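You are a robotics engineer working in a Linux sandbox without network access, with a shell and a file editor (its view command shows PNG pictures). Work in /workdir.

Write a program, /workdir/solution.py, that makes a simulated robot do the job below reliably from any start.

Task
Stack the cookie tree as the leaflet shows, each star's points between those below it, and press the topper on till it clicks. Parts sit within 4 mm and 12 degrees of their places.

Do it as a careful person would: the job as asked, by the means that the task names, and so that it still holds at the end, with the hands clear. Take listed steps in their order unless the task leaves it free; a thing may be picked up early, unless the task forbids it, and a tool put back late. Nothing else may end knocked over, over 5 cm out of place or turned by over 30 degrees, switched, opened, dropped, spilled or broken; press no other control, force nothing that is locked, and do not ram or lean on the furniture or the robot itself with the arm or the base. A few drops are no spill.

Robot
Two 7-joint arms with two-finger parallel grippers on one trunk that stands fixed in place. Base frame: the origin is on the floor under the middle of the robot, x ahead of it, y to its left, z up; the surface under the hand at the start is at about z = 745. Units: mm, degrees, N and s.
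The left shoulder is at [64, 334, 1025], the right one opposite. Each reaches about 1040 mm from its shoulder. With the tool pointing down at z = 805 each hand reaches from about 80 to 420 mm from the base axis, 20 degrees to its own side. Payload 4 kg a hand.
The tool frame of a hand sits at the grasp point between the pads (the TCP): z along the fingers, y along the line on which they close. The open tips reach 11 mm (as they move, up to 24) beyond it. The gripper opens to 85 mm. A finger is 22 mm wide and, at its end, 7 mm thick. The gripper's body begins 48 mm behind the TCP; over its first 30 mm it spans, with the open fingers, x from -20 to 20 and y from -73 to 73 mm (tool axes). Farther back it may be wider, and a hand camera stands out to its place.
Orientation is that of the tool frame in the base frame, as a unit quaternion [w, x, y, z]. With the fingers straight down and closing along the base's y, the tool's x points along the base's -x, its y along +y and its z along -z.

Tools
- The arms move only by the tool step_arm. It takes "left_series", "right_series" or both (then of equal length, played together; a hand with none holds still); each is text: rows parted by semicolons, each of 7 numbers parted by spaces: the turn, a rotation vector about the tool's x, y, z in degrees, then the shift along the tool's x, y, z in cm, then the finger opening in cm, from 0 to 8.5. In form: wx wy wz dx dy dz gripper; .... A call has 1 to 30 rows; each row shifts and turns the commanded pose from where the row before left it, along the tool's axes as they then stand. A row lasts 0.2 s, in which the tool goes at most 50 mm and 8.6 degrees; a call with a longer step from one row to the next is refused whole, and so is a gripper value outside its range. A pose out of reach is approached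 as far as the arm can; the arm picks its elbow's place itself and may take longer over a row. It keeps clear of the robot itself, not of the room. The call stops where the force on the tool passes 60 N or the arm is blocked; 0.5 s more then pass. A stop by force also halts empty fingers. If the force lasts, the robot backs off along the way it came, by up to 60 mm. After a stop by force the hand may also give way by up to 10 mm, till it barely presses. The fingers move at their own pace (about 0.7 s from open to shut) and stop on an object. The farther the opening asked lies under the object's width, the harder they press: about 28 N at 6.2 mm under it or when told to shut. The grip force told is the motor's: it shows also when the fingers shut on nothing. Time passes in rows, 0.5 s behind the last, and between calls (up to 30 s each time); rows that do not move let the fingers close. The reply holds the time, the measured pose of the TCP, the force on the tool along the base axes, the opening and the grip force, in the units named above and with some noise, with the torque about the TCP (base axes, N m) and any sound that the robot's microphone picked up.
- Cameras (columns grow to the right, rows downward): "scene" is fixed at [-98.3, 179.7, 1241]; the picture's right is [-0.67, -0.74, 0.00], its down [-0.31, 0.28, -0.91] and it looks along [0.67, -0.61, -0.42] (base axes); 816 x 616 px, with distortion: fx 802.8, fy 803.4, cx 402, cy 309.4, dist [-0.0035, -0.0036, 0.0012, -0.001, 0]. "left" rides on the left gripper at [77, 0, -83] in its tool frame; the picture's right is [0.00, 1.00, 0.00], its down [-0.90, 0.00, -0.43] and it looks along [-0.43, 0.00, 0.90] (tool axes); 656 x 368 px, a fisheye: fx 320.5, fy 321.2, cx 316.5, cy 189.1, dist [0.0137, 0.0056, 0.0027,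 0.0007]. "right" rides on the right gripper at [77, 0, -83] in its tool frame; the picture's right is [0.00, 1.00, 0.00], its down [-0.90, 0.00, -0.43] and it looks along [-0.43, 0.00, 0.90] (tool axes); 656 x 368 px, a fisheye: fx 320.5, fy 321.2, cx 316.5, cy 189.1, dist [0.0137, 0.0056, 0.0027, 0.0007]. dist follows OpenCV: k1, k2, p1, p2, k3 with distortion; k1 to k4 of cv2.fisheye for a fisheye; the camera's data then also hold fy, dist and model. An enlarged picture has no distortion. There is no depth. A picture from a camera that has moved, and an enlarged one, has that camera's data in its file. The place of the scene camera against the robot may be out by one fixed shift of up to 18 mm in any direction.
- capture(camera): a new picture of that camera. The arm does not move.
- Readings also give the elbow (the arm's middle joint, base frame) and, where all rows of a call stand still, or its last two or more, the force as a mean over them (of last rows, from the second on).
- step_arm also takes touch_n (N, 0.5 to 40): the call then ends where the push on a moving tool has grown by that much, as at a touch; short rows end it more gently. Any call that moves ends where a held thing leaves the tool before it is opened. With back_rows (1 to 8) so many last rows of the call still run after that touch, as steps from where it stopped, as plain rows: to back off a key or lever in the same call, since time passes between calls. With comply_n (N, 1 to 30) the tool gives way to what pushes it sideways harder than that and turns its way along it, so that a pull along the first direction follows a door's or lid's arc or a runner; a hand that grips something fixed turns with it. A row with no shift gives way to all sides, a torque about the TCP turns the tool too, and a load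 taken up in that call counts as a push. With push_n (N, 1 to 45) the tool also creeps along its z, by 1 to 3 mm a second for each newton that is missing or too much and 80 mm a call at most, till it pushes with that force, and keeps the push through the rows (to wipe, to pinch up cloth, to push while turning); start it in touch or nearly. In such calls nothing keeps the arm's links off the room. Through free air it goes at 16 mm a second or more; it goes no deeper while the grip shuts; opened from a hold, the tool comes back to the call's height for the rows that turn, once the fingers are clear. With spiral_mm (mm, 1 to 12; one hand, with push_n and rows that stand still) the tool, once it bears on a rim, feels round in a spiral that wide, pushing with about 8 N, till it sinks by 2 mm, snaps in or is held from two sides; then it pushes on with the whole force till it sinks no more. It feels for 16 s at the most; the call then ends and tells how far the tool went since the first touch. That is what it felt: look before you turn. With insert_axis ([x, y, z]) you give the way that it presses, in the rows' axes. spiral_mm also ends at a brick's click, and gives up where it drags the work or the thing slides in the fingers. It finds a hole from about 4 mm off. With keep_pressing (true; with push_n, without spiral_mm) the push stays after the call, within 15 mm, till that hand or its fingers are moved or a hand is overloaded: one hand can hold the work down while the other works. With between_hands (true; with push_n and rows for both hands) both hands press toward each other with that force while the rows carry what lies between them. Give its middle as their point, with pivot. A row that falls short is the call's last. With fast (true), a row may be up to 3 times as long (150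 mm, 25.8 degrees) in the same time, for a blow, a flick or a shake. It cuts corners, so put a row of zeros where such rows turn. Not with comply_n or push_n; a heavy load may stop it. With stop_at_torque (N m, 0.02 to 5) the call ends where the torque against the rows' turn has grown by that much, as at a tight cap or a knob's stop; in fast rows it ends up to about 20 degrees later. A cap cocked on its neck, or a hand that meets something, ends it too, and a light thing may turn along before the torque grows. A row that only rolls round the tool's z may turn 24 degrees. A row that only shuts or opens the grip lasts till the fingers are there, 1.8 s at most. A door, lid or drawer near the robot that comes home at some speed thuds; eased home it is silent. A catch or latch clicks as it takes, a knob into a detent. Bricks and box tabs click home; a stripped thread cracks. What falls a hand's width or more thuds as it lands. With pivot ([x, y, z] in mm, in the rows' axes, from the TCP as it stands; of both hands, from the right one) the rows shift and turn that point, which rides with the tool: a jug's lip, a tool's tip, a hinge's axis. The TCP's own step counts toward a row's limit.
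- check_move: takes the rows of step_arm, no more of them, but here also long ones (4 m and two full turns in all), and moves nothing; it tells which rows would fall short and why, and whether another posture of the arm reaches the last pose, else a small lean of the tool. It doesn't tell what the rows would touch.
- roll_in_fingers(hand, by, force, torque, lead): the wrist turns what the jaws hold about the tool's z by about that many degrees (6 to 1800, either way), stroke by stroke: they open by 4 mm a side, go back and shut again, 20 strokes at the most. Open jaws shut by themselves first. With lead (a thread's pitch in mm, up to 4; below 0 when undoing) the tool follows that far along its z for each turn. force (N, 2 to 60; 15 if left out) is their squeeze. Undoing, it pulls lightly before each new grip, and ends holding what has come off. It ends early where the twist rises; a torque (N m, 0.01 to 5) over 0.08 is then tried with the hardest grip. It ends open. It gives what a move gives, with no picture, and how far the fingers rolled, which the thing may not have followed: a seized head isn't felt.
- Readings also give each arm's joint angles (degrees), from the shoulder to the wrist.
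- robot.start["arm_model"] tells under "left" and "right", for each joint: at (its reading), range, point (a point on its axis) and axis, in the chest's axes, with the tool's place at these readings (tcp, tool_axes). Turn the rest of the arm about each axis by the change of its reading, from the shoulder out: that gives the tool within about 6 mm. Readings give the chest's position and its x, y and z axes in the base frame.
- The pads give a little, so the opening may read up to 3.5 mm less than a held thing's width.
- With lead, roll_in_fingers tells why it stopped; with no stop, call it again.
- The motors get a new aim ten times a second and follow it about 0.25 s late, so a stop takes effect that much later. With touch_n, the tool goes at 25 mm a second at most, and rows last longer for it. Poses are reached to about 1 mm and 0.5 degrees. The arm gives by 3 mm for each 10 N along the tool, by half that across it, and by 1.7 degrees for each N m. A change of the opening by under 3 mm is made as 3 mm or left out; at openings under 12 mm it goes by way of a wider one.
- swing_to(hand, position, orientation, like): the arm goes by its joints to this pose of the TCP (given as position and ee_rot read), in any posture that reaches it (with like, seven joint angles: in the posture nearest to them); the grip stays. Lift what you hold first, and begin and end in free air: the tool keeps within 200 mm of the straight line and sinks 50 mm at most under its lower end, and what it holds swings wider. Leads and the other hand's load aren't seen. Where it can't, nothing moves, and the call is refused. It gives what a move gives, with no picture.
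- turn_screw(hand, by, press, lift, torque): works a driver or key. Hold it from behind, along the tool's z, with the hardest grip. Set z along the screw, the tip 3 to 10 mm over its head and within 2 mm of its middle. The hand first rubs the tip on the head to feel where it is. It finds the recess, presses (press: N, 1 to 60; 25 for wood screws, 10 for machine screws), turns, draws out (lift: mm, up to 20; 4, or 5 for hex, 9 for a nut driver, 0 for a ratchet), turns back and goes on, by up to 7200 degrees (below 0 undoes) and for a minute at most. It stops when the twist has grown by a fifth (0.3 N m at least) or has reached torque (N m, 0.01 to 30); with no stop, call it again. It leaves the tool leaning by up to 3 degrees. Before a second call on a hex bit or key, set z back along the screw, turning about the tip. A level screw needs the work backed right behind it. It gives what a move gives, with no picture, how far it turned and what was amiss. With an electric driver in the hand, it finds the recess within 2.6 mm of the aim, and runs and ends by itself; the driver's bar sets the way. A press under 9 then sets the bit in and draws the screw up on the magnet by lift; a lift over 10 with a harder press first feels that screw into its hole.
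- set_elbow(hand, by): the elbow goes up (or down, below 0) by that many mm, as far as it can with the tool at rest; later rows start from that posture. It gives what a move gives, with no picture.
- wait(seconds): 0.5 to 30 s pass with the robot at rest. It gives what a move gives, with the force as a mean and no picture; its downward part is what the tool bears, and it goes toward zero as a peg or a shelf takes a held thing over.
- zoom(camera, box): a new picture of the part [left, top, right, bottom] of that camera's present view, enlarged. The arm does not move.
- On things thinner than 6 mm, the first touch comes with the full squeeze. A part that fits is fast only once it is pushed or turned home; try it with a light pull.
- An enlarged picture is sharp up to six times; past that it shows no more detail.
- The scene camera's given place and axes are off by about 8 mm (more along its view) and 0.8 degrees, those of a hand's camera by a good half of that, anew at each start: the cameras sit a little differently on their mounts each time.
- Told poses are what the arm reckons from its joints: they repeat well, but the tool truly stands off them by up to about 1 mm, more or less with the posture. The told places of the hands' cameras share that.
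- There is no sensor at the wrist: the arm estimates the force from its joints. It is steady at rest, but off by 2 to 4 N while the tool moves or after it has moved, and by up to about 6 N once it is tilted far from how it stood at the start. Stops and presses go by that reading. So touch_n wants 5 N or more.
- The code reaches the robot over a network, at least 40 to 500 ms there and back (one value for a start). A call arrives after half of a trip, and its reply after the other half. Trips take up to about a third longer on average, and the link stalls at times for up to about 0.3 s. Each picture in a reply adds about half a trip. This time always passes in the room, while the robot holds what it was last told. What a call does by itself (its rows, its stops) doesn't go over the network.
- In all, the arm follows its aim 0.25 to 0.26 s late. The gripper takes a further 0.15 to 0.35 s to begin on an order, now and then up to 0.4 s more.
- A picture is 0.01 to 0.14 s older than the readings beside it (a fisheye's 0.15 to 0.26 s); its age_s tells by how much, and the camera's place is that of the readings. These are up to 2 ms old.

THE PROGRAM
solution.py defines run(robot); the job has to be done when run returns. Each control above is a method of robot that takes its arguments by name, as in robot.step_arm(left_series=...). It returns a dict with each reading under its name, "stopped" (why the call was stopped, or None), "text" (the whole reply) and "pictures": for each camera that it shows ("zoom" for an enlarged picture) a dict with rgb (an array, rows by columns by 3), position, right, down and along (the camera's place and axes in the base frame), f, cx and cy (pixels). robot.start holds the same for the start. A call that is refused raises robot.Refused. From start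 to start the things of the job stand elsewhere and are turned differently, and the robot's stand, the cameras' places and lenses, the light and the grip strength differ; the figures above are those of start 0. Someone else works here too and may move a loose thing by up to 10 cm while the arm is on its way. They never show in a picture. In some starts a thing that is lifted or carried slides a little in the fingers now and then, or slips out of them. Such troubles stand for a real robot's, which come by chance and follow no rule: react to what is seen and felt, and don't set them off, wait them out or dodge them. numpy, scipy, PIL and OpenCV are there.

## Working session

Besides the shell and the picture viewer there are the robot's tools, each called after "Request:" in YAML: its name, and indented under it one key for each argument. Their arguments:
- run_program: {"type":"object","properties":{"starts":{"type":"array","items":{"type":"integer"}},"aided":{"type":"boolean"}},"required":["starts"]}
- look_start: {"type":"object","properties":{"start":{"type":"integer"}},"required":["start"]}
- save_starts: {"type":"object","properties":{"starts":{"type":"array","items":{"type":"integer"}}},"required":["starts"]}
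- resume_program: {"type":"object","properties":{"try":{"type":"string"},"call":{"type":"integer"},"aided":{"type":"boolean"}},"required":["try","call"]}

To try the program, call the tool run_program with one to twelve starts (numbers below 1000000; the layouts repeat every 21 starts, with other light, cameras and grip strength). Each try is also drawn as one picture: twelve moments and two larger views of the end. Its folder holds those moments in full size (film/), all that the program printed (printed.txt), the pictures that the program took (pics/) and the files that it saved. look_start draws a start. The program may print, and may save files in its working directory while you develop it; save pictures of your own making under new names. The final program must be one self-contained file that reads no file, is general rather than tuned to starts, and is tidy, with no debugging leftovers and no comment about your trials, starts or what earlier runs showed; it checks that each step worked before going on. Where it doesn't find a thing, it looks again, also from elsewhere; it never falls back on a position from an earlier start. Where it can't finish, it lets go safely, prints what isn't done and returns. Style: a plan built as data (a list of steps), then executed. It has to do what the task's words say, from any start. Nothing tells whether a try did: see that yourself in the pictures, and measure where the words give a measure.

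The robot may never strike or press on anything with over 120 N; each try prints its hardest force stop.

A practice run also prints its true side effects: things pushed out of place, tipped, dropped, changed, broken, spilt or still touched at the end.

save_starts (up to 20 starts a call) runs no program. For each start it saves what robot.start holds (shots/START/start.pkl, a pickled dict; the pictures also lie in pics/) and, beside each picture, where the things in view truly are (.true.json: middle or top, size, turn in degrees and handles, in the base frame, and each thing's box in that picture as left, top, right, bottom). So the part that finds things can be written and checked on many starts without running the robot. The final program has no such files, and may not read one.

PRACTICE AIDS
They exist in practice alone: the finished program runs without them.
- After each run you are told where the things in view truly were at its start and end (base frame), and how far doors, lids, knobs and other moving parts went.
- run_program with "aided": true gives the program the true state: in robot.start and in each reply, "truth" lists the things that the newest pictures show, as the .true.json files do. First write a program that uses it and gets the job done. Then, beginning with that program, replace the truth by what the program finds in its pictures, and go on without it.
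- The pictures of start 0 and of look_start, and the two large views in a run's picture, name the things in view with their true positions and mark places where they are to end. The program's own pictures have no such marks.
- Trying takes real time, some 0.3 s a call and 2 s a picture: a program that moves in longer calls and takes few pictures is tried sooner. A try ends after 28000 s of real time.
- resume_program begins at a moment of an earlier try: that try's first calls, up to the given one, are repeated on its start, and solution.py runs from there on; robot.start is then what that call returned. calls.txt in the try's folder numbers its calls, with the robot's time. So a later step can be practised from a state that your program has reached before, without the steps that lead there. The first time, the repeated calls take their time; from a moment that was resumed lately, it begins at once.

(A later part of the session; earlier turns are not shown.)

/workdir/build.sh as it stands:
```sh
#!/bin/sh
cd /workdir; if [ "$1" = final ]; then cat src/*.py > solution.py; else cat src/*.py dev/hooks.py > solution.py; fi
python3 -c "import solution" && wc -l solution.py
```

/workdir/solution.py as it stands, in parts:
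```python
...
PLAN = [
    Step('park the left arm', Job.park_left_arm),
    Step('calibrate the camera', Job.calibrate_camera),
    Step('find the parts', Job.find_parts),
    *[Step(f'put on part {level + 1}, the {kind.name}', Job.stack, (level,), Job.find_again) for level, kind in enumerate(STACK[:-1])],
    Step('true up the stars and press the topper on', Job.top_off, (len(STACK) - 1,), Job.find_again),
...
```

View /tmp/s.png

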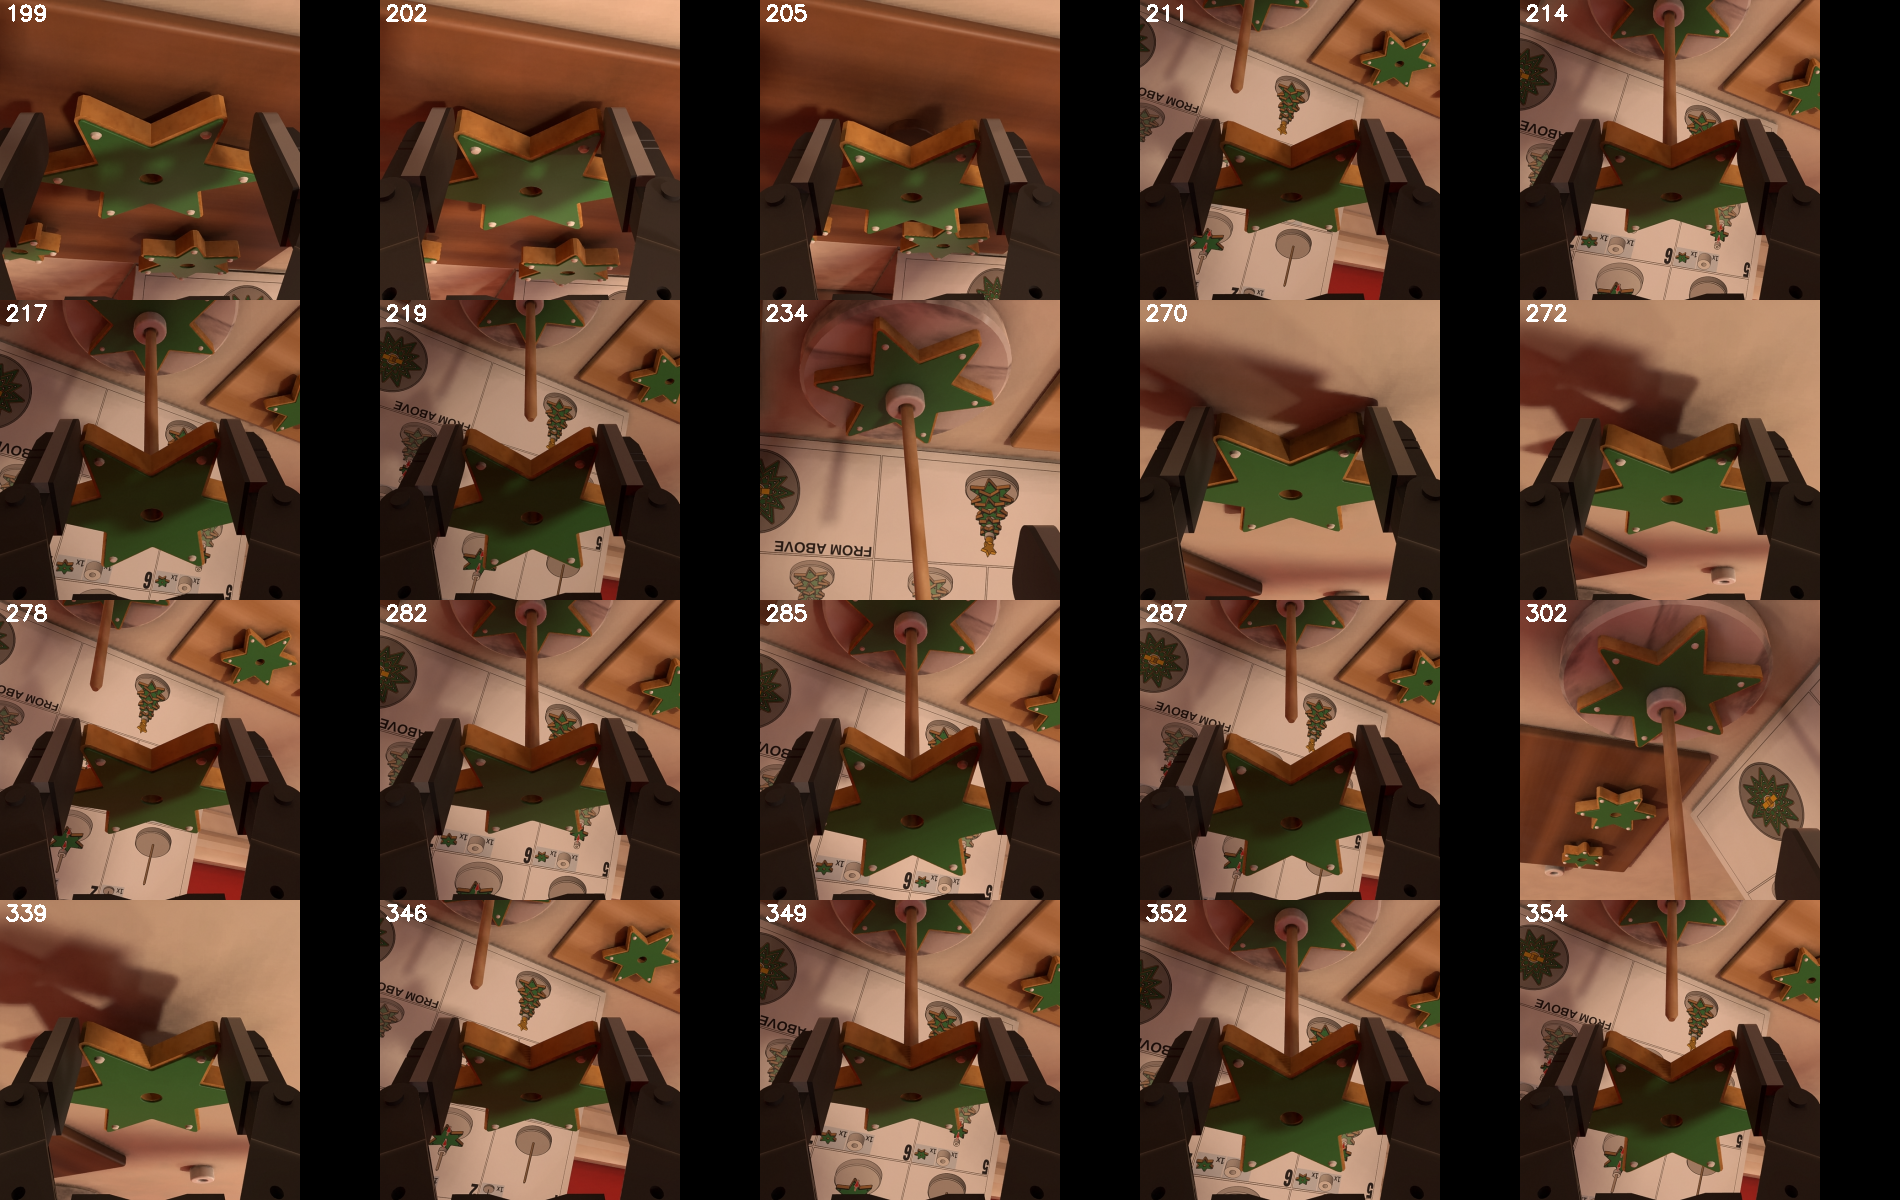

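```bash
cd /workdir && cat dev/hooks.py; cat src/b_shapes.py; cat dev/lib2.py
```

```text
# ======== dev hooks
import sys, os, time, pickle, traceback
np.set_printoptions(precision=1, suppress=True, linewidth=220)
_S = dict(t=0, n=0, pic=0, truth=None, call=0)
def _log(*a): print(f"[{_S['t']:6.1f} c{_S['call']}]", *a, file=_S['f'], flush=True)
def _fr(f): return None if f is None else f"{f[:3,3]} y{yaw_of(f):.1f} l{lean(f):.1f}"
def _draw(view, shape, frame, tag):
    im = view.colour[..., ::-1].astype(np.uint8).copy()
    if frame is not None:
        for p in visible_outline(shape, frame, view)[1]: cv2.circle(im, tuple(np.round(p * 16).astype(int)), 16, (255, 255, 0), -1, cv2.LINE_AA, 4)
    cv2.putText(im, tag, (4, im.shape[0] - 8), 0, .8, (255, 255, 255), 2)
    cv2.imwrite(f'o{view.index:03d}.jpg', im)
class _Robot:
    def __init__(s, r): s.r = r; s.start = r.start; s.Refused = r.Refused
    def __getattr__(s, name):
        def call(**k):
            r = getattr(s.r, name)(**k); _S['call'] += 1
            _S['t'] = r.get('time_s', _S['t']); _S['truth'] = r.get('truth') or _S['truth']
            if name == 'check_move':
                if 'short' in r['text']: _log('  check_move', r['text'][:300])
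            elif 'right_position' in r:
                o = {a: b for a, b in k.items() if 'series' not in a}
                _log('   .', name, sum(v.count(';') + 1 for a, v in k.items() if 'series' in a), o or '', r['right_position'], 'F', r['right_wrist_force'], 'op', r['right_opening'], r['right_grip_force'], 'q', [round(q) for q in r['right_joint angles']], r.get('heard') or '', 'STOP ' + r['stopped'] if r['stopped'] else '')
            return r
        return call
def _wrap(owner, name, after=None, before=None):
    f = globals()[name] if owner is None else getattr(owner, name)
    def g(*a, **k):
        if before: before(*a, **k)
        r = f(*a, **k)
        if after: after(r, *a, **k)
        return r
    if owner is None: globals()[name] = g
    else: setattr(owner, name, g)
def _true(frame, name=''):
    T = [t for t in _S['truth'] or [] if name in t['name'] and 'board' not in t['name']]
    if not T or frame is None: return ''
    t = min(T, key=lambda t: length(frame[:3, 3] - t['centre'])); return f"| {t['name'][:9]} {t['centre']} y{t['yaw']} t{t['tilt']}"
def _side(r, j, seat):
    rb = j.arm.robot; P = rb.start['pictures']['scene']; px = Lens(P, Camera.told(P)).project(j.scene.tip - UP * 10)
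    p = rb.zoom(camera='scene', box=[int(px[0] - 85), int(px[1] - 64), int(px[0] + 85), int(px[1] + 64)]); _S['pic'] += 1
    _S['side'].append((_S['pic'], KINDS.index(j.hold.kind), j.arm.hand @ j.hold.frame, j.hold.stretch, j.scene.tip, j.arm.hand, j.scene.stacked_height))
class _Abort(Exception): pass
def _count(s, m):
    _S['n'] += 1
    if _S['n'] > _S.get('max', 6) or os.path.exists('/workdir/STOP'): raise _Abort()
def _view(v, cam, pic):
    _S['pic'] += 1; v.index = _S['pic']; _S['views'].append((v.index, v.hand, cam.correction, cam.arm.opening, _S['truth']))
def _refine(fit, shape, guess, views, *a, **k):
    for v in views:
        if fit.support >= getattr(v, 'bestsup', (0, None))[0] - .1 or v.bestsup[1] != [w.index for w in views]:
            v.bestsup = fit.support, [w.index for w in views]; _S['pend'][v.index] = (v, shape, fit)
    _S['last'] = fit; _S.setdefault('fits', []).append(fit)
    if len(_S['fits']) == 1: _S['guess0'] = guess
def _flush():
    for i, (v, shape, fit) in _S['pend'].items(): _draw(v, shape, fit.frame @ deformation(fit.stretch), f'{i} {fit.support:.2f}')
    _S['pend'] = {}
_wrap(Camera, 'view', _view); _wrap(None, 'refine', _refine); _wrap(Arm, 'follow', before=lambda *a, **k: _flush())
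_wrap(None, 'candidates', lambda r, sh, g, views, *a, **k: _log('  locate', type(sh).__name__, [v.index for v in views], [round(float(f.support), 2) for f in r], _fr(best(r).frame)))
_wrap(None, 'calibrate', lambda r, *a: _log('calibration', None if r is None else (r[:3, 3], turn_vector(r[:3, :3]))))
_wrap(None, 'find_stand', lambda r, *a: _log('stand', f'{r.support:.2f}', _fr(r.frame)))
_wrap(None, 'find_leaflet', lambda r, *a: _log('leaflet', f'{r.support:.2f}', _fr(r.frame)))
_wrap(None, 'find_boards', lambda r, *a: _log('boards', [(round(float(b.support), 2), _fr(b.frame)) for b in r]))
_wrap(None, 'grasps', lambda r, sc, kind, *a: _log('grasps', kind.name, len(r), r and (_fr(r[0][2]), 'hand', _fr(r[0][2] @ r[0][3].hand), 'grip', [g is r[0][3] for g in kind.grips].index(True), 'cost', round(float(r[0][0]), 1))))
_wrap(None, 'shoves', lambda r, sc, part: _log('SHOVES', part.kind.name, len(r), r and (_fr(r[0][1]), r[0][2], r[0][0])))
_wrap(Job, 'inspect', lambda r, j, p, kinds: _log('inspect', p, r and (r.kind.name, _fr(r.frame)), r and _true(r.frame)))
_wrap(Job, 'follow_up', lambda r, j, kind, fr, views, reach: _log('follow_up', [v.index for v in views], f"{_S['last'].support:.2f}", _fr(r), 'moved', (r - fr)[:3, 3], _true(r)))
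def _hold(w, j):
    d = j.hold.frame @ inverse(_S['held'])
    f0 = _S['fits'][0]; _log('hold', _S['pic'], [round(float(f.support), 2) for f in _S['fits']], 'local', (f0.frame - _S['guess0'])[:3, 3] @ turn(UP * yaw_of(j.arm.hand)), *(['CHANGE', (j.hold.frame - _S['held'])[:3, 3], turn_vector(d[:3, :3])] if j.hold.frame is not _S['held'] else []), 'tip', w[:3, 3] - j.scene.tip, f'y{yaw_of(w):.1f} l{lean(w):.1f}', _true(w))
_wrap(Job, 'check_hold', _hold, lambda j: _S.update(held=j.hold.frame, fits=[]))
_wrap(Job, 'gauge', lambda r, j, f: _log('gauge', _S['pic'], f"{_S['last'].support:.2f}", np.array(_S['last'].stretch), (_S['last'].frame - f)[:3, 3], 'vs plan', (j.hold.frame - inverse(j.hold.grip.hand))[:3, 3]))
_wrap(Arm, 'home_in', lambda r, a, g: _log('  home_in', placed(a.hand, [-25, 0, 40]) - placed(g, [-25, 0, 40])))
_wrap(None, 'as_seen', lambda r, tree, V: _log('TREE', [v.index for v in V], [(round(float(wrap(yaw_of(a.frame) - yaw_of(b.frame), 60)), 1), round(float(apart(a.frame, b.frame)), 1)) for a, b in zip(r, tree) if a.kind in STARS], [t['yaw'] for k in STARS for t in _S['truth'] or [] if t['name'].startswith(k.name)]))
_wrap(Job, 'turn_star', before=lambda j, sc, star, a: _log('TURN', star.kind.name, round(float(a), 1)))
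_wrap(Job, 'unwind', before=lambda j: _log('UNWIND'))
_wrap(Arm, 'clasp', lambda r, a, g: _log('CLASP', g.width, a.grip, a.opening, a.force, round(a.firmness, 1)))
_wrap(Job, 'set_down', before=lambda j: _log('SET DOWN'))
_wrap(Job, 'sight_dowel', lambda r, j, h: _log('dowel', r[0], 'was', j.scene.tip, 'hand', _fr(h), _true(pose(j.scene.tip), 'marble')))
_wrap(Job, 'confirm_seated', lambda r, j, kind, yaw: _log('SEATED', kind.name, _S['pic'], f"{_S['last'].support:.2f}", (_S['last'].frame - j.scene.tree[-1].frame)[:3, 3], f"dyaw {wrap(yaw_of(_S['last'].frame) - yaw):.1f}", _true(_S['last'].frame)))
_wrap(None, 'carry_out', before=lambda j, s, t: _log('=====', s.what, f"(real {time.time() - _S['t0']:.0f})"))
_wrap(Trouble, '__init__', before=lambda s, m: _log('TROUBLE', m, 'pic', _S['pic'], 'last fit', _S.get('last') and (round(float(_S['last'].support), 2), _fr(_S['last'].frame))))
_wrap(Trouble, '__init__', after=lambda r, s, m: _count(s, m))
KINDS = STARS + [MINT, TOPPER]
def _save(j, step, t):
    sc = j.scene; P = lambda L: [(KINDS.index(p.kind), p.frame) for p in L]
    pickle.dump(dict(what=step.what, tip=sc.tip, leaflet=sc.leaflet, boards=sc.boards, risers=sc.risers, loose=P(sc.loose), tree=P(sc.tree), corr=j.camera.correction, tm=j.camera.told_mount, count=j.camera.count, aim=j.arm.aim, grip=j.arm.grip, surveys=j.surveys), open(f"state{_S['call']:03d}.pkl", 'wb'))
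def _load(robot, f):
    d = pickle.load(open(f, 'rb')); j = Job.__new__(Job)
    j.left = j.arm = Arm(robot, 'right'); j.camera = Camera.__new__(Camera); j.scene = sc = Scene(); j.hold = j.overview = None; j.clicked = False; j.tried = []; j.blanks = {}; j.surveys = d['surveys']
    c = j.camera; c.arm, c.correction, c.told_mount, c.count = j.arm, d['corr'], d['tm'], d['count']; c.picture = robot.capture(camera='right')['pictures']['right']; _S['pic'] += 1
    j.arm.aim, j.arm.grip = d['aim'], d['grip']; P = lambda L: [Part(KINDS[k], f) for k, f in L]
    sc.tip, sc.leaflet, sc.boards, sc.risers, sc.loose, sc.tree = d['tip'], d['leaflet'], d['boards'], d['risers'], P(d['loose']), P(d['tree'])
    return j, [s.what for s in PLAN].index(d['what'])
_wrap(None, 'carry_out', before=_save)
def _stress(robot):
    global TRIES
    cfg = eval(open('/workdir/STRESS').read()); n = 0
    while True:
        try: os.mkdir(f"/tmp/stress_{cfg['id']}_{n}"); break
        except FileExistsError: n += 1
    mode = cfg['modes'][n % len(cfg['modes'])]; rng = np.random.default_rng([cfg['id'], n]); _S.update(max=99, limit=cfg['limit']); _log('STRESS', n, mode)
    quota = [0] * 12 + [5] if mode == 'topper' else [int(rng.random() < (cfg['mint'] if k is MINT else cfg['star'])) for k in STACK]
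    plain = Job.travel
    def travel(j, goal):
        level = len(j.scene.tree)
        if j.hold and sys._getframe(1).f_code.co_name == 'pair_of_views' and quota[level]:
            quota[level] -= 1; up, across, _ = j.route(goal); P = up + across; k = int(rng.integers(2, len(P) - 2))
            j.arm.move(*P[:k]); j.arm.grip = min(85, j.hold.grip.width + 15); j.arm.follow(P[k:k + 4]); raise Trouble(f'INJECTED DROP {j.hold.kind.name} at {P[k][:3, 3]}')
        plain(j, goal)
    Job.travel = travel
    if mode == 'late': quota[:] = [0] * 12 + [cfg['topper']]; TRIES = 25
    if mode in ('knock', 'edge'):
        quota[:] = [0] * 12 + [int(mode == 'knock')]
        off = {2 * int(k): float(rng.choice([-1, 1]) * rng.uniform(8, 29)) for k in ([n % 6, rng.integers(6)] if n % 2 else [n % 6])}; _log('ASKEW', off)
        yaws, conf = Scene.seat_yaws, Job.confirm_seated
        Scene.seat_yaws = lambda sc, kind: yaws(sc, kind) + off.get(len(sc.tree), 0)
        def confirm(j, kind, yaw):
            conf(j, kind, yaw); p = j.scene.tree[-1]; p.frame = p.frame @ upright((0, 0, 0), -off.get(len(j.scene.tree) - 1, 0))
        Job.confirm_seated = confirm
    if mode == 'edge':
        left = {int(rng.choice([1, 3, 5, 7, 9, 11])), 12}; put = Job.put_on_dowel
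        def put_on_dowel(j, lower):
            if len(j.scene.tree) in left:
                left.remove(len(j.scene.tree)); p = (rng.uniform(240, 290), rng.choice([rng.uniform(-850, -600), rng.uniform(-200, -120)]), 815)
                j.travel(pose(p, pointing(bearing(p - SHOULDER) + 70, 0))); j.arm.set_grip(50); raise Trouble(f'INJECTED EDGE DROP at {p}')
            return put(j, lower)
        Job.put_on_dowel = put_on_dowel
    if mode == 'flip':
        def flip(j):
            for k in range(2):
                for p, az in (((573, -90, 1040), 35), ((363, -101, 1020), 50), ((300, -843, 959), 100 * k), ((611, -127, 1041), 35)):
                    j.travel(pose(p, pointing(az, 0)))
            raise _Abort()
        PLAN[1:] = [Step('survey', Job.survey), Step('flip', flip)]
    if mode in ('cross', 'stuck'):
        def odd(j):
            if mode == 'cross':
                j.travel(pose((727, -62, 860), turn([-121.63, 128.14, -33.33]))); j.rise(); _log('NOW CROSS')
                j.travel(pose((390, -738, 850), turn([-130.51, -33.8, -90.65]))); j.rise()
            else:
                g = pose((507.7, -457.3, 997.4), turn([146.32, -102.47, .73])); j.travel(shifted(g, UP * 60))
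                j.arm.read(j.arm.robot.swing_to(hand='right', position=g[:3, 3].tolist(), orientation=np.roll(Rotation.from_matrix(g[:3, :3]).as_quat(), 1).tolist(), like=[24, 70, 119, 87, 112, -116, -174])); j.arm.aim = j.arm.hand; _log('NOW STUCK')
        PLAN[1:1] = [Step('survey', Job.survey), Step('odd', odd)]
    if mode == 'topper':
        def fake(j):
            for k in STACK[:12]: j.scene.tree.append(Part(k, j.scene.seat(k, j.scene.seat_yaws(k)[0])))
        PLAN[3:15] = [Step('fake tree', fake)]; TRIES = 25
_wrap(Arm, 'follow', before=lambda *a, **k: time.time() - _S['t0'] > _S.get('limit', 1e9) and (_ for _ in ()).throw(_Abort()))
_run = run
def run(robot):
    _S.update(f=open('log.txt', 'w'), t0=time.time(), views=[], pend={}, side=[])
    if robot.start.get('time_s', 1) > 0 or 'left_position' not in robot.start:
        st = dict(robot.wait(seconds=.5)); st['pictures'] = {c: robot.capture(camera=c)['pictures'][c] for c in ('right', 'left', 'scene')}; robot.start = st
    if os.path.exists('/workdir/STRESS'): _stress(robot)
    try: _run(_Robot(robot))
    except _Abort: _log('ABORT')
    except Exception: _log(traceback.format_exc()); raise
    finally: _flush(); pickle.dump(_S['views'], open('views.pkl', 'wb')); pickle.dump(_S['side'], open('side.pkl', 'wb'))
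# ---------------------------------------------------------------- shapes of the things

TABLE = 745.
BOARD_HALF = np.array([135., 130., 5.])
RISER_RADIUS, RISER_HEIGHT = 14., 6.
STAND_RADIUS, STAND_HEIGHT, DOWEL_LENGTH = 70., 22., 152.
LEAFLET_WIDTH, LEAFLET_HEIGHT, LEAFLET_LEAN = 420., 297., 28.
TIP_HEIGHT = TABLE + STAND_HEIGHT + DOWEL_LENGTH


def silhouette(solids, eye, count):
    """Points and tangents of the outer contour of a union of convex solids, seen from `eye`."""
    along = unit(np.vstack(solids).mean(0) - eye)
    aside = unit(np.cross(along, np.eye(3)[abs(along).argmin()]))
    basis = np.array([aside, np.cross(along, aside)]).T

    def flat(points):
        return (points - eye) @ basis / ((points - eye) @ along)[:, None] * length(eye)

    hulls = [solid[cv2.convexHull(flat(solid).astype(np.float32), returnPoints=False)[:, 0]] for solid in solids]
    sides = [np.roll(flat(hull), -1, 0) - flat(hull) for hull in hulls]
    gap = sum(length(side, axis=1).sum() for side in sides) / count
    contours = []
    for index, (hull, side) in enumerate(zip(hulls, sides)):
        ends = np.append(0, np.cumsum(length(side, axis=1)))
        marks = np.interp(np.arange(gap / 2, ends[-1], gap), ends, np.arange(len(ends)))
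        corner = marks.astype(int)
        edges = (np.roll(hull, -1, 0) - hull)[corner]
        points = hull[corner] + edges * (marks - corner)[:, None]
        outside = flat(points) + .4 * unit(side[corner])[:, ::-1] * [1, -1]
        free = np.ones(len(points), bool)
        for other in set(range(len(hulls))) - {index}:
            offsets = outside[:, None] - flat(hulls[other])
            free &= (sides[other][:, 0] * offsets[..., 1] < sides[other][:, 1] * offsets[..., 0]).any(1)
        contours.append(np.hstack([points, unit(edges)])[free])
    return np.hsplit(np.vstack(contours), 2)


def rim(radius, height, count):
    points = circle(radius, height, count)
    return points, unit(np.cross(UP, points))


def line(start, end, count):
    return np.linspace(start, end, count), np.tile(unit(np.subtract(end, start)), (count, 1))


def joined(*outlines):
    return [np.vstack(part) for part in zip(*outlines)]


class Shape:
    """A thing made of convex solids, known by its silhouette. `marks` are further shapes on it."""
    channel, marks, soft = 'colour', (), False

    def __init__(self, *solids, detail=140):
        self.solids, self.detail = solids, detail

    def outline(self, eye):
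        return silhouette(self.solids, eye, self.detail)


class Icing:
    """The green top of a star cookie; the origin is the middle of the cookie's underside."""
    channel, soft = 'green', True
    TOP, FOOT, HOLE = 11.0, 10.15, 5.2
    PEARL = lathed((2.1, 11), (1.9, 11.8), (1, 12.6))[::3]

    def __init__(self, apex, notch, pearls):
        middles = circle(pearls, 0, 6)
        self.marks = [Shape(*[self.PEARL + middle for middle in middles], detail=200)]
        corners = circle(1, 0, 12) * np.tile([apex, notch], 6)[:, None]
        sides = np.roll(corners, -1, 0) - corners
        shares = np.linspace(.1, .9, 12)
        points = (corners[:, None] + sides[:, None] * shares[:, None]).reshape(-1, 3)
        clear = (length(points[:, None] - middles, axis=2).min(1) > 3.8) & (length(points, axis=1) < apex - 5)
        self.points, self.tangents = points[clear], np.repeat(unit(sides), len(shares), 0)[clear]

    def outline(self, eye):
        hole, around = rim(self.HOLE, 0, 12)
        points, tangents = joined((self.points, self.tangents), (hole, -around))
        facing = (np.cross(tangents, UP) * (eye - points)).sum(1) > 0
        return points + np.where(facing, self.FOOT, self.TOP)[:, None] * UP, -tangents


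class Mint(Shape):
    """A ring with rounded rims; the origin is its middle."""
    RADIUS, HEIGHT, ROUND, HOLE = 12.49, 12.0, 2.0, 4.9

    def __init__(self):
        quarter = np.radians([0, 30, 60, 90])
        radii = self.RADIUS - self.ROUND * (1 - np.cos(quarter))
        heights = self.HEIGHT / 2 - self.ROUND * (1 - np.sin(quarter))
        super().__init__(lathed(*zip(radii, heights), *zip(radii, -heights)))

    def outline(self, eye):
        """The silhouette and, of the face that is turned to the eye, the near lip of the hole."""
        side = np.sign(eye[2])
        steep = np.arctan2(abs(eye[2]) - self.HEIGHT / 2, length(eye[:2]))
        points, tangents = rim(self.HOLE + self.ROUND * (1 - np.sin(steep)),
                               side * (self.HEIGHT / 2 - self.ROUND * (1 - np.cos(steep))), 60)
        near = (points[:, :2] @ unit(eye[:2]) > (2 if steep < 1.2 else -9)) & (steep > .2)
        return joined(super().outline(eye), (points[near], tangents[near]))


def spike(count, apex, notch, blunt):
    """The corners of one blunted point of a star."""
    foot = notch * heading(180 / count)[:2]
    half = np.array([foot, [apex, 0] + (foot - [apex, 0]) * blunt / (apex - foot[0])])
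    return np.vstack([half, half[::-1] * [1, -1]])


def all_round(count, points):
    return [placed(upright((0, 0, 0), 360 * k / count), points) for k in range(count)]


def prism(corners, *layers):
    """A solid between the corners and the axis, built of layers (height, how far drawn in)."""
    inward = np.array([[.9, .7], [1.6, .3], [1.6, -.3], [.9, -.7]])
    return np.vstack([np.insert(np.vstack([corners - inward * inset, [0, 0]]), 2, height, 1) for height, inset in layers])


class Cookie(Shape):
    """A star cookie without its icing; the origin is the middle of its underside."""
    THICKNESS = 9.8

    def __init__(self, radius):
        corners = spike(6, 1.02 * radius + 2, .466 * radius + 2, .02 * radius + 3.8)
        super().__init__(*all_round(6, prism(corners, (0, 0), (self.THICKNESS, 0))), detail=200)
        flanks = [line(start, end, 10) for points in all_round(6, np.insert(corners, 2, 0, 1)) for start, end in (points[:2], points[2:])]
        self.inner = joined(rim(5, 0, 24), *[(points[1:-1], tangents[1:-1]) for points, tangents in flanks])

    def outline(self, eye):
        """The silhouette and, if the underside shows, its edges."""
        return joined(super().outline(eye), *[self.inner] * int(eye[2] < 0))


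def topper_shape():
    """A star in the x-z plane on a round socket; the origin is the middle of the socket's mouth."""
    stood = pose(UP * 31.25, np.array([UP, X, Y]).T)
    star = all_round(5, prism(spike(5, 21, 10.15, .57), (-5, 1.4), (-4.2, 0), (4.2, 0), (5, 1.4)))
    socket = lathed((9.6, 0), (10.1, .5), (10.1, 16), (7, 20))
    return Shape(socket, *[placed(stood, solid) for solid in star], detail=360)


class Dowel(Shape):
    """The tip and the sides of the top `shown` mm of the dowel; the origin is the tip."""

    def __init__(self, shown):
        super().__init__(lathed((2.03, 0), (4.02, -4), (4.02, -shown)))
        self.shown = shown

    def outline(self, eye):
        points, tangents = super().outline(eye)
        above_cut = points[:, 2] > .01 - self.shown
        return points[above_cut], tangents[above_cut]


class Lines:
    """A thing known by edges that show from any side."""
    channel, marks, soft = 'colour', (), False

    def __init__(self, *outlines):
        self.points, self.tangents = joined(*outlines)

    def outline(self, eye):
        return self.points, self.tangents


CORNERS = grid([-1, 1], [-1, 1], [-1, 1])
BOARD = Shape(CORNERS * BOARD_HALF)
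RISER = lathed((RISER_RADIUS, 0), (RISER_RADIUS, RISER_HEIGHT))
STAND_SOLIDS = [lathed((4, 0), (4, -DOWEL_LENGTH)), lathed((STAND_RADIUS, 0), (STAND_RADIUS, STAND_HEIGHT)) - UP * (TIP_HEIGHT - TABLE)]
STAND = Lines(rim(STAND_RADIUS - 1, -DOWEL_LENGTH, 40), line(UP * -140, UP * -5, 10))
LEAFLET = Lines(line((0, -205, 0), (0, 205, 0), 24),
                *[line((0, y, 5), (0, y, 200), 12) for y in (-LEAFLET_WIDTH / 2, LEAFLET_WIDTH / 2)])
LEAFLET_STRIPS = [CORNERS * [3, LEAFLET_WIDTH / 2, 5] + UP * height for height in np.arange(5, LEAFLET_HEIGHT, 10)]


# ---------------------------------------------------------------- the hand, and the parts that it takes

WIDE_OPEN, FINGER_GAP = 85., 15.
GRAZING = .17
HAND_BLOCKS = [((0, 0, -63), (22, 75, 15)), ((-43, 0, -105), (13, 18, 22)),
               ((80, 0, -104), (12, 15, 21)), ((85, 0, -114), (19, 15, 8)), ((59, 0, -158), (24, 48, 16))]

GENTLE, FIRM = 15., 60.    # a cookie dents under more than a gentle grip

Grip = namedtuple('Grip', 'hand width force cost stacks', defaults=[True])


@dataclass(eq=False)
class Kind:
    name: str
    shape: object    # what it is best measured by
    body: Shape
    radius: float
    foot: float      # height of the origin above the underside
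    height: float    # what it adds to the tree
    rests: list      # ways in which it may lie on a spot
    falls: list      # further ways, once it has fallen
    turns: list      # turns that leave it looking the same
    grips: list

    def seen_as(self, frame, *eyes):
        """The shape to look for: its best one, unless that is an icing turned away or seen nearly edge-on."""
        steepness = unit(placed(inverse(frame), eyes) - UP * Icing.TOP)[:, 2].min()
        return self.shape if steepness > GRAZING else self.body


@dataclass(eq=False)
class Part:
    kind: Kind
    frame: np.ndarray

    @property
    def solids(self):
        return [placed(self.frame, solid) for solid in self.kind.body.solids]

    @property
    def points(self):
        return np.vstack(self.solids)

    @property
    def middle(self):
        return (self.points.min(0) + self.points.max(0)) / 2

    @property
    def bottom(self):
        return self.points[:, 2].min()


@dataclass(eq=False)
class Hold(Part):
    """A part in the fingers: its frame is in the tool's axes, and `stretch` is how the grip deforms it."""
    grip: Grip
    stretch: tuple = (0, 0, 0)


def finger_reach(opening):
    """How far the finger tips stand out beyond the TCP."""
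    return 24 - .935 * (57.15 - np.sqrt(57.15 ** 2 - (opening / 2 - 5.1) ** 2))


def finger_blocks(opening):
    """Middle and half size, in the tool frame, of both pads and of the links behind them."""
    tip, inner = finger_reach(opening), opening / 2
    blocks = [((0, inner + 3.8, tip - 19), (11, 3.6, 19)), ((0, inner + 14, tip - 42), (14, 9, 28)),
              ((0, inner / 2 + 14, -58), (20, inner / 2 + 14, 12))]
    return [(np.multiply(middle, (1, side, 1)), np.array(half)) for middle, half in blocks for side in (-1, 1)]


@lru_cache
def hand_points(*openings):
    """Points over the whole hand, in the tool frame, with the fingers at each of the openings."""
    points = [box_points(*block) for block in HAND_BLOCKS]
    points.append(lathed(*[(42, height) for height in range(-78, -310, -8)]))
    for opening in openings:
        fingers = np.vstack([box_points(*block, gap=4) for block in finger_blocks(opening)])
        rounded = (abs(fingers[:, 0]) > 10.9) & (fingers[:, 2] > finger_reach(opening) - .1)
        points.append(fingers - rounded[:, None] * np.sign(fingers) * [1.5, 0, 1.5])
    return np.vstack(points)


def pinch(point, tilt, width, inset=(0, 0)):
    """The hand's pose that has the point between its pads, so far inside their lowest corners (across, along)."""
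    axes = pointing(0, tilt)
    return pose(point - axes @ [11 - inset[0], 0, finger_reach(width) - inset[1]], axes)


def mirrored(grips):
    """The grips with the camera on the far side: they reach farther out, but the camera would meet the dowel."""
    return [grip._replace(hand=grip.hand @ upright((0, 0, 0), 180), stacks=False) for grip in grips]


def laid(body, axes):
    """The pose in these axes in which the body rests on the origin."""
    points = np.vstack(body.solids) @ axes.T
    return pose(-np.append((points.min(0) + points.max(0))[:2] / 2, points[:, 2].min()), axes)


def star_kind(name, radius):
    """A star is held by two neighbouring points, which leaves its hole free for the dowel.

    The further grips take one that has fallen, to lay it down afresh.
    """
    apex, notch, pearls, width = .989 * radius - .42, .466 * radius - .24, .7085 * radius + 2.82, radius + 2.6
    body, flip = Cookie(radius), pose(UP * Cookie.THICKNESS, turn(X * 180))
    tips, between = (-.866 * radius, 0, 5.5), upright((0, 0, 0), 30)
    grips = [Grip(between @ pinch(tips, 20, width, (6.07, 2.05)), width, GENTLE, 0)]
    grips += [Grip(side @ between @ pinch(tips, tilt, width, inset), width, GENTLE, cost, stacks=False)
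              for side, cost in ((np.eye(4), 1), (flip, 0))
              for tilt, inset in ((40, (4, 2)), (47, (3.5, 2)), (70, (8, 5)), (90, (11, 7)))]
    attitudes = np.vstack([grid([0], [0], range(0, 60, 6)), grid(range(0, 360, 60), [14], range(0, 60, 10)),
                           grid(range(0, 360, 30), [28], range(0, 60, 10)), grid(range(0, 360, 20), [45, 62, 76], [30]),
                           grid(range(0, 180, 12), [90], [30])])
    return Kind(f'{name} star', Icing(apex, notch, pearls), body, radius, 0, 10.8,
                rests=[upright((0, 0, 0), yaw) for yaw in range(0, 60, 6)],
                falls=[laid(body, turn(UP * yaw) @ turn(Y * (tilt + over)) @ turn(UP * spin))
                       for yaw, tilt, spin in attitudes for over in (0, 180)],
                turns=[upright((0, 0, 0), yaw) for yaw in range(0, 360, 60)], grips=grips + mirrored(grips[:3]))


def mint_kind():
    """A mint is held across its middle, with the hand leaning back from the dowel."""
    def grips(*tilts):
        return [Grip(pinch(((2.2 - (6 - lift) * np.cos(np.radians(tilt))) / np.sin(np.radians(tilt)), 0, lift - 6), tilt, 25),
                     25, FIRM, abs(tilt - 38) / 8 + 2 * (lift > 2)) for tilt in tilts for lift in (1.5, 3.5)]

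    shape = Mint()
    leaning = [pose(UP * 12, turn(UP * yaw) @ turn(Y * tilt)) for tilt in (30, 48, 68) for yaw in range(0, 360, 24)]
    standing = [pose(UP * 12.5, turn(UP * yaw) @ turn(Y * 90)) for yaw in range(0, 180, 18)]
    return Kind('mint', shape, shape, 12.5, 6, 12, rests=[pose(UP * 6), *leaning, *standing], falls=[],
                turns=[pose(axes=turn(X * flip) @ turn(UP * yaw)) for flip in (0, 180) for yaw in range(0, 360, 5)],
                grips=grips(22, 30, 38, 44, 50, 62, 75, 90) + mirrored(grips(38, 50, 62)))


def topper_kind():
    """The topper is held from above by the flat faces of its star.

    Further grips, on the faces or the side points, take one that is far out or has fallen, to stand it up afresh.
    Those by its two ends only bring it out into the open.
    """
    shape = topper_shape()
    faces = [Grip(pinch((-11, 0, 24), 0, 10), 10, FIRM, 0)]
    faces += [Grip(pinch(UP * 34, tilt, 10, (11, 6)), 10, FIRM, cost, stacks=False) for tilt, cost in ((32, 0), (-60, 3))]
    holds = [(90, 35, (11, 7), 2)] + [(spin, *hold) for spin in (84, 96) for hold in (
        (-62, (4, 2), 0), (-90, (11, 2.5), 2), (90, (11, 2.5), 8), (-132, (18, 2), 10), (132, (4, 2), 10))]
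    points = [Grip(upright(UP * 37.6, spin) @ pinch(np.zeros(3), tilt, 39, inset), 39, FIRM, cost, stacks=False)
              for spin, tilt, inset, cost in holds]
    ends = [Grip(upright(UP * 26, spin) @ pose(axes=turn(X * 90)) @ pinch(np.zeros(3), 0, 52, (inset, 1.5)), 52, FIRM, 18, stacks=False)
            for spin in range(0, 180, 15) for inset in (1.5, 20.5)]
    attitudes = np.vstack([grid(range(0, 360, 4), [98], [0]), grid(range(0, 360, 10), (82, 98, 116), (-27, 0, 27)),
                           grid(range(0, 360, 6), (75, 144), [90]), grid(range(0, 360, 10), (62, 90), (65, 90, 115))])
    return Kind('topper', shape, shape, 28, 0, 52, rests=[upright((0, 0, 0), yaw) for yaw in range(0, 180, 12)],
                falls=[laid(shape, turn(UP * yaw) @ turn(X * tilt) @ turn(UP * spin)) for yaw, tilt, spin in attitudes],
                turns=[upright((0, 0, 0), yaw) for yaw in (0, 180)], grips=faces + points + ends + mirrored([faces[1], points[0], *ends]))


STARS = [star_kind(name, radius) for name, radius in
         (('giant', 62.5), ('large', 55), ('broad', 47.5), ('medium', 40), ('small', 32.5), ('tiny', 26))]
MINT, TOPPER = mint_kind(), topper_kind()
STACK = [kind for star in STARS for kind in (star, MINT)] + [TOPPER]


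exec(open('/workdir/dev/lib.py').read())
class Run:
    def __init__(s,d):
        s.d=d; s.rec={r[0]:r for r in pickle.load(open(d+'/views.pkl','rb'))}; s.files=[f for f in sorted(glob.glob(d+'/pics/*.png'),key=lambda f:int(f.split('/')[-1].split('_')[0])) if '/000_' not in f]
        s.log=open(d+'/log.txt').read().splitlines()
    def view(s,i):
        _,hand,C,op,T=s.rec[i]; c=loadpic(s.files[i-1]); v=View(c,told(c),C,hand,op); v.index=i; v.truth=T; return v
```

```bash
cd /workdir && cat src/c_vision.py; cat runs/035_start216/pics/214_zoom.json
```

```text
# ---------------------------------------------------------------- pictures and model fitting

NEAR, FAR = (2, 1.2, .7, .5), (3, 2, 1.2, .7, .5)
VIEW_SLACK, EDGE_BIAS = .5, 1 / 2500
CLEAR_SIGHT, FAIR_SIGHT = .6, .45

Edges = namedtuple('Edges', 'view points pixels normals weights scale')
Fit = namedtuple('Fit', 'frame support stretch', defaults=[(0, 0, 0)])


def sample(image, pixels):
    pixels = np.nan_to_num(pixels).clip(-1e4, 1e4).astype(np.float32)
    return cv2.remap(image, pixels[..., 0], pixels[..., 1], cv2.INTER_LINEAR, borderMode=cv2.BORDER_REPLICATE)


class Lens:
    """Projects points into a picture taken from the pose `camera`."""

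    def __init__(self, picture, camera):
        self.camera = camera
        self.focal = np.array([picture['f'], picture.get('fy', picture['f'])])
        self.middle = np.array([picture['cx'], picture['cy']])
        self.size = np.array(picture['rgb'].shape[1::-1])
        self.bend = [*picture['dist'][::-1], 1] if picture.get('model') == 'fisheye' else None

    @property
    def eye(self):
        return self.camera[:3, 3]

    def project(self, points):
        local = (points - self.eye) @ self.camera[:3, :3]
        if self.bend is None:
            return local[..., :2] / np.maximum(local[..., 2:], 1) * self.focal + self.middle
        aside = length(local[..., :2], axis=-1, keepdims=True) + 1e-9
        angle = np.arctan2(aside, local[..., 2:])
        return local[..., :2] / aside * angle * np.polyval(self.bend, angle ** 2) * self.focal + self.middle

    def ray(self, pixel):
        flat = (pixel - self.middle) / self.focal
        if self.bend is not None:
            angle = bent = length(flat) + 1e-9
            for _ in range(5):
                angle = bent / np.polyval(self.bend, angle ** 2)
            flat = flat / bent * np.tan(angle)
        return self.camera[:3, :3] @ np.append(flat, 1)

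    def at_height(self, pixel, height):
        ray = self.ray(pixel)
        return self.eye + ray * (height - self.eye[2]) / ray[2]

    def pixels_per_mm(self, point):
        return length(np.diff(self.project(np.array([point, point + self.camera[:3, 0]])), axis=0))

    def frames(self, pixels, margin=3):
        return np.all((pixels > margin) & (pixels < self.size - 1 - margin), axis=-1)


class View(Lens):
    """A picture of the hand camera. The fingers, and any further blinds (frame, half size), block its sight."""

    def __init__(self, picture, told, correction, hand, opening):
        super().__init__(picture, told @ correction)
        self.told, self.hand = told, hand
        self.blinds = [(hand @ pose(middle), half + .2) for middle, half in finger_blocks(opening)]
        self.colour = picture['rgb'].astype(np.float32)
        self.fields, self.clear = {}, None

    def behind(self, solids):
        """The same view with the solids blocking its sight too."""
        view = copy(self)
        view.clear = self.clear_of(solids).astype(np.float32)
        return view

    @cached_property
    def green(self):
        red, green, blue = cv2.split(cv2.GaussianBlur(self.colour, (0, 0), .5))
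        return (300 * (green - red) / (red + green + blue + 30))[..., None]

    @cached_property
    def gold(self):
        _, green, blue = cv2.split(cv2.GaussianBlur(self.colour, (0, 0), 1))
        yellow = np.log((green + 8) / (blue + 8))
        return yellow - np.median(yellow)

    def shows(self, points):
        pixels = self.project(points)
        seen = self.frames(pixels)
        if self.clear is not None:
            seen &= sample(self.clear, pixels[None])[0] > .5
        for frame, half in self.blinds:
            eye = placed(inverse(frame), self.eye)
            way = placed(inverse(frame), points) - eye + 1e-9
            low, high = (-half - eye) / way, (half - eye) / way
            enters, leaves = np.minimum(low, high).max(-1), np.maximum(low, high).min(-1)
            seen &= ~((enters < leaves) & (enters < 1) & (leaves > 0))
        return seen

    def clear_of(self, solids):
        """The mask of the pixels that show neither the solids nor the fingers."""
        mask = np.ones(self.size[::-1], np.uint8)
        for solid in solids + [placed(frame, CORNERS * half) for frame, half in self.blinds]:
            pixels = self.project(solid)
            if self.frames(pixels, -100).any():
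                cv2.fillConvexPoly(mask, cv2.convexHull(pixels.round().astype(np.int32)), 0)
        return cv2.erode(mask, np.ones((7, 7))) > 0

    def gradient(self, channel):
        """Per pixel and colour the gradient as a complex number, and the level of its noise."""
        if channel not in self.fields:
            smooth = cv2.GaussianBlur(getattr(self, channel), (0, 0), .8)
            across, down = (np.atleast_3d(cv2.Sobel(smooth, -1, *order, scale=1 / 8)) for order in ((1, 0), (0, 1)))
            slope = across + 1j * down
            self.fields[channel] = slope, max(.6, float(np.percentile(length(slope, axis=2), 35)))
        return self.fields[channel]

    def directions(self, channel, blur):
        """Edge directions (as doubled angles), near 1 in size on an edge whatever its contrast."""
        key = channel, round(blur, 1)
        if key not in self.fields:
            slope, noise = self.gradient(channel)
            field = (slope ** 2).sum(2) / ((abs(slope) ** 2).sum(2) + (3 * noise) ** 2)
            self.fields[key] = cv2.GaussianBlur(np.dstack([field.real, field.imag]), (0, 0), blur)
        return self.fields[key]

    def outline(self, points, tangents):
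        """Pixels and unit normals of an outline, as complex numbers for the normals."""
        pixels = self.project(points)
        along = unit(self.project(points + .2 * tangents) - pixels)
        return pixels, along[..., 0] * 1j - along[..., 1]


def visible_outline(shape, frame, view):
    own, tangents = shape.outline(placed(inverse(frame), view.eye))
    points = placed(frame, own)
    seen = view.shows(points)
    return own[seen], *view.outline(points[seen], tangents[seen] @ frame[:3, :3].T)


def find_edges(shape, frame, view, reach):
    """For each point of the shape's outline the best edge within `reach` across it."""
    own, pixels, normals = visible_outline(shape, frame, view)
    scale = view.pixels_per_mm(frame[:3, 3])
    normals = np.column_stack([normals.real, normals.imag])
    if not len(own):
        return Edges(view, own, pixels, normals, np.zeros(0), scale)
    reach = max(reach * scale, 2)
    across = np.arange(-np.ceil(reach) - 3, np.ceil(reach) + 3.1, .5)
    line = pixels[:, None] + across[:, None] * normals[:, None]
    along = normals[:, None, ::-1] * [1, -1] * np.clip(.25 * scale, .4, 2)
    image = getattr(view, shape.channel)
    profile = np.mean([np.atleast_3d(sample(image, line + k * along)) for k in range(-2, 3)], 0)
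    slope = 2 * gaussian_filter1d(profile, 1.8, axis=1, order=1, mode='nearest')
    slope = length(slope, axis=2) if shape.channel == 'colour' else np.maximum(slope[..., 0], 0)
    before, here, after = slope[:, :-2], slope[:, 1:-1], slope[:, 2:]
    noise = view.gradient(shape.channel)[1]
    strength = here ** 2 / (here ** 2 + (3 * noise) ** 2)
    across = across[1:-1]
    merit = strength * here ** .5 * np.exp(-(across / reach) ** 2) * (here >= before) * (here > after) * (abs(across) <= reach)
    best = np.arange(len(own)), merit.argmax(1)
    bend = np.minimum(before + after - 2 * here, -1e-6)[best]
    offset = across[best[1]] + np.clip(.25 * (before - after)[best] / bend, -.5, .5)
    return Edges(view, own, pixels + offset[:, None] * normals, normals, strength[best] * (merit[best] > 0), scale)


def misses(edges, frame):
    """How far, in mm, the outline's points lie off the edges found for them."""
    return ((edges.view.project(placed(frame, edges.points)) - edges.pixels) * edges.normals).sum(1) / edges.scale


def solve(errors, found, step, spread, reach):
    """Robust least squares: the step, expected within `spread` of zero, that makes the errors least."""
    weights = np.concatenate([e.weights / (.4 ** 2 + (2 / e.scale) ** 2) for e in found])
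    slack = np.concatenate([np.full(len(e.weights), max(reach / 2, 1 / e.scale)) for e in found])
    error, free = errors(step), np.eye(len(step))[np.flatnonzero(spread)]
    slopes = np.column_stack([(errors(step + .01 * unit_step) - error) * 100 for unit_step in free])
    prior, change = np.diag(1 / np.square(free @ spread)), np.zeros(len(free))
    for _ in range(6):
        weighted = slopes.T * weights / (1 + ((error + slopes @ change) / slack) ** 2) ** 2
        change = -np.linalg.solve(weighted @ slopes + prior, weighted @ error + prior @ free @ step)
    return step + change @ free


def support(edges, frame):
    """The share of the visible outline that lies on an edge."""
    hits = edges.weights * np.exp(-(misses(edges, frame) / max(.35, 1 / edges.scale)) ** 2)
    return hits.sum() / max(len(hits), 30)


def deformation(stretch):
    """A cookie narrowed in its plane along some line (the first two numbers) and grown all round, in per cent."""
    along, askew, grown = stretch
    size = 100 + grown - np.hypot(np.hypot(along, askew), .3) + .3
    return pose(axes=np.array([[size + along, askew, 0], [askew, size - along, 0], 100 * UP]) / 100)


def refine(shape, guess, views, spread, axes=np.eye(3), reaches=NEAR, stretch=(0, 0, 0), give=(1, 1, 0)):
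    """Fits the shape to the edges of the views; `spread` says how far it may shift and turn along the axes.

    The stretch of a soft shape may change by `give`. Blur may move all edges in or out a little,
    and all views but the last may be a little out of place.
    """
    def drawn(step):
        frame = nudged(guess, step[:6], axes) @ deformation(stretch + step[6:9])
        offsets = np.append(step[10:], [0, 0]).reshape(-1, 2)
        return [shifted(frame, view.camera[:3, :2] @ offset) for view, offset in zip(views, offsets)]

    def errors(step):
        return np.concatenate([misses(edges, frame) for edges, frame in zip(found, cycle(drawn(step)))]) + step[9]

    spread = np.hstack([spread, np.multiply(give, shape.soft), EDGE_BIAS * apart(guess, views[-1].camera),
                        np.full(2 * len(views) - 2, VIEW_SLACK)])
    step = np.zeros(len(spread))
    for reach in reaches:
        layers = [shape, *shape.marks] if reach < 2 else [shape]
        found = [find_edges(layer, frame, view, reach) for layer in layers for view, frame in zip(views, drawn(step))]
        step = solve(errors, found, step, spread, reach).clip(-4 * spread, 4 * spread)
    agreement = np.mean([support(edges, frame) for edges, frame in zip(found, drawn(step))])
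    return Fit(nudged(guess, step[:6], axes), agreement, stretch + step[6:9])


def slide(shape, guess, view, reach, level=True):
    """Slides the guess over the picture, at its height or its distance, to where its outline fits best."""
    _, pixels, normals = visible_outline(shape, guess, view)
    if len(pixels) < 20:
        return Fit(guess, 0)
    scale = view.pixels_per_mm(guess[:3, 3])
    blur = max(.7, round(max(.5, reach / 20 - .6) * scale, 0))
    steps = np.arange(0, reach * scale + blur, 1.4 * blur)
    shifts = grid(*[np.concatenate([-steps[:0:-1], steps])] * 2)
    pixels, normals = pixels[::2], normals[::2] ** 2
    spots = pixels + shifts[:, None]
    seen = sample(view.directions(shape.channel, blur), spots) * view.frames(spots)[..., None]
    scores = (seen[..., 0] @ normals.real + seen[..., 1] @ normals.imag) / len(pixels)
    pixel = view.project(guess[:3, 3]) + shifts[scores.argmax()]
    ray = unit(view.ray(pixel))
    position = view.at_height(pixel, guess[2, 3]) if level and ray[2] < -.5 else view.eye + ray * length(guess[:3, 3] - view.eye)
    return Fit(pose(position, guess[:3, :3]), scores.max())


def best(fits):
    return max(fits, key=lambda fit: fit.support, default=Fit(None, 0))


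def crossing(views, fits):
    """Where the lines of sight to the fits meet; where they hardly part, the fits' own depth decides."""
    matrix, sums = np.zeros((3, 3)), np.zeros(3)
    for view, fit in zip(views, fits):
        ray = unit(fit.frame[:3, 3] - view.eye)
        across = np.eye(3) - .998 * np.outer(ray, ray)
        matrix, sums = matrix + across, sums + across @ fit.frame[:3, 3]
    return np.linalg.solve(matrix, sums)


def candidates(shape, guesses, views, reach, tilt=6):
    """Looks for the shape within `reach` of each guess; fits the first and the likeliest to all the views."""
    first, *others = [[slide(shape, guess, view, reach) for view in views] for guess in guesses]
    others.sort(key=lambda fits: -sum(fit.support for fit in fits))
    return [refine(shape, pose(crossing(views, fits), fits[0].frame[:3, :3]), views, [3, 3, 3, tilt, tilt, 6], reaches=FAR)
            for fits in (first, *others[:3 + len(others) // 50])]


def locate(shape, guesses, views, reach, tilt=6):
    return best(candidates(shape, guesses, views, reach, tilt))


def settled(shape, fit, views):
    """The fit made level, if it is nearly so and the views bear that out."""
    over = pose(axes=turn(X * 180 * (lean(fit.frame) > 90)))
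    if lean(fit.frame @ over) > 6:
        return fit
    guess = upright(fit.frame[:3, 3], yaw_of(fit.frame @ over)) @ over
    level = refine(shape, guess, views, [2, 2, 2, 0, 0, 3], stretch=fit.stretch)
    return level if level.support > fit.support - .05 else fit


def calibrate(star, middle, views):
    """The correction of the camera's told pose that makes all views agree on a star near `middle`, at that height."""
    shape, lifts = star.shape, np.outer(sorted(range(-30, 31, 6), key=abs), UP)
    rough = locate(shape, [shifted(rest, middle + lift) for lift in lifts for rest in star.rests], views[:1], 28).frame
    guess = upright([*rough[:2, 3], middle[2]], yaw_of(rough))
    fits = [locate(shape, [shifted(guess, lift) for lift in lifts], [view], 28) for view in views]
    good = [(fit, view) for fit, view in zip(fits, views) if fit.support > .6]
    found = [find_edges(layer, fit.frame, view, .5) for fit, view in good for layer in (shape, *shape.marks)]
    if len(good) < len(views) - 1:
        return None

    def errors(step):
        for edges in found:
            edges.view.camera = edges.view.told @ nudged(np.eye(4), step[:6])
        return np.concatenate([misses(edges, nudged(guess, step[6:])) for edges in found])

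    step = np.zeros(12)
    for reach in (60, 20, 6, 3, 3):
        step = solve(errors, found, step, [3, 3, 3, .3, .3, .3, 9, 9, 0, 6, 6, 5], reach)
    return nudged(np.eye(4), step[:6]) if np.median(abs(errors(step))) < 1 else None


{"position": [548.8, -517.5, 1007.9], "right": [-0.4908, 0.8713, 0.0039], "down": [0.6179, 0.3449, 0.7066], "along": [0.6143, 0.3492, -0.7076], "f": 727.6, "cx": 335.3, "cy": 171.8, "age_s": 0.228}
```

```bash
cd /workdir && cp solution.py /workdir/dev/final_v24.py && ./build.sh && cat >> solution.py <<'E'
PLAN[6:-1] = []
E
python3 -c "import solution; print([s.what for s in solution.PLAN])"; ls STRESS STOP 2>&1
```

```text
1994 solution.py
['park the left arm', 'calibrate the camera', 'find the parts', 'put on part 1, the giant star', 'put on part 2, the mint', 'put on part 3, the large star', 'clear the hands']
ls: cannot access 'STRESS': No such file or directory
ls: cannot access 'STOP': No such file or directory
```

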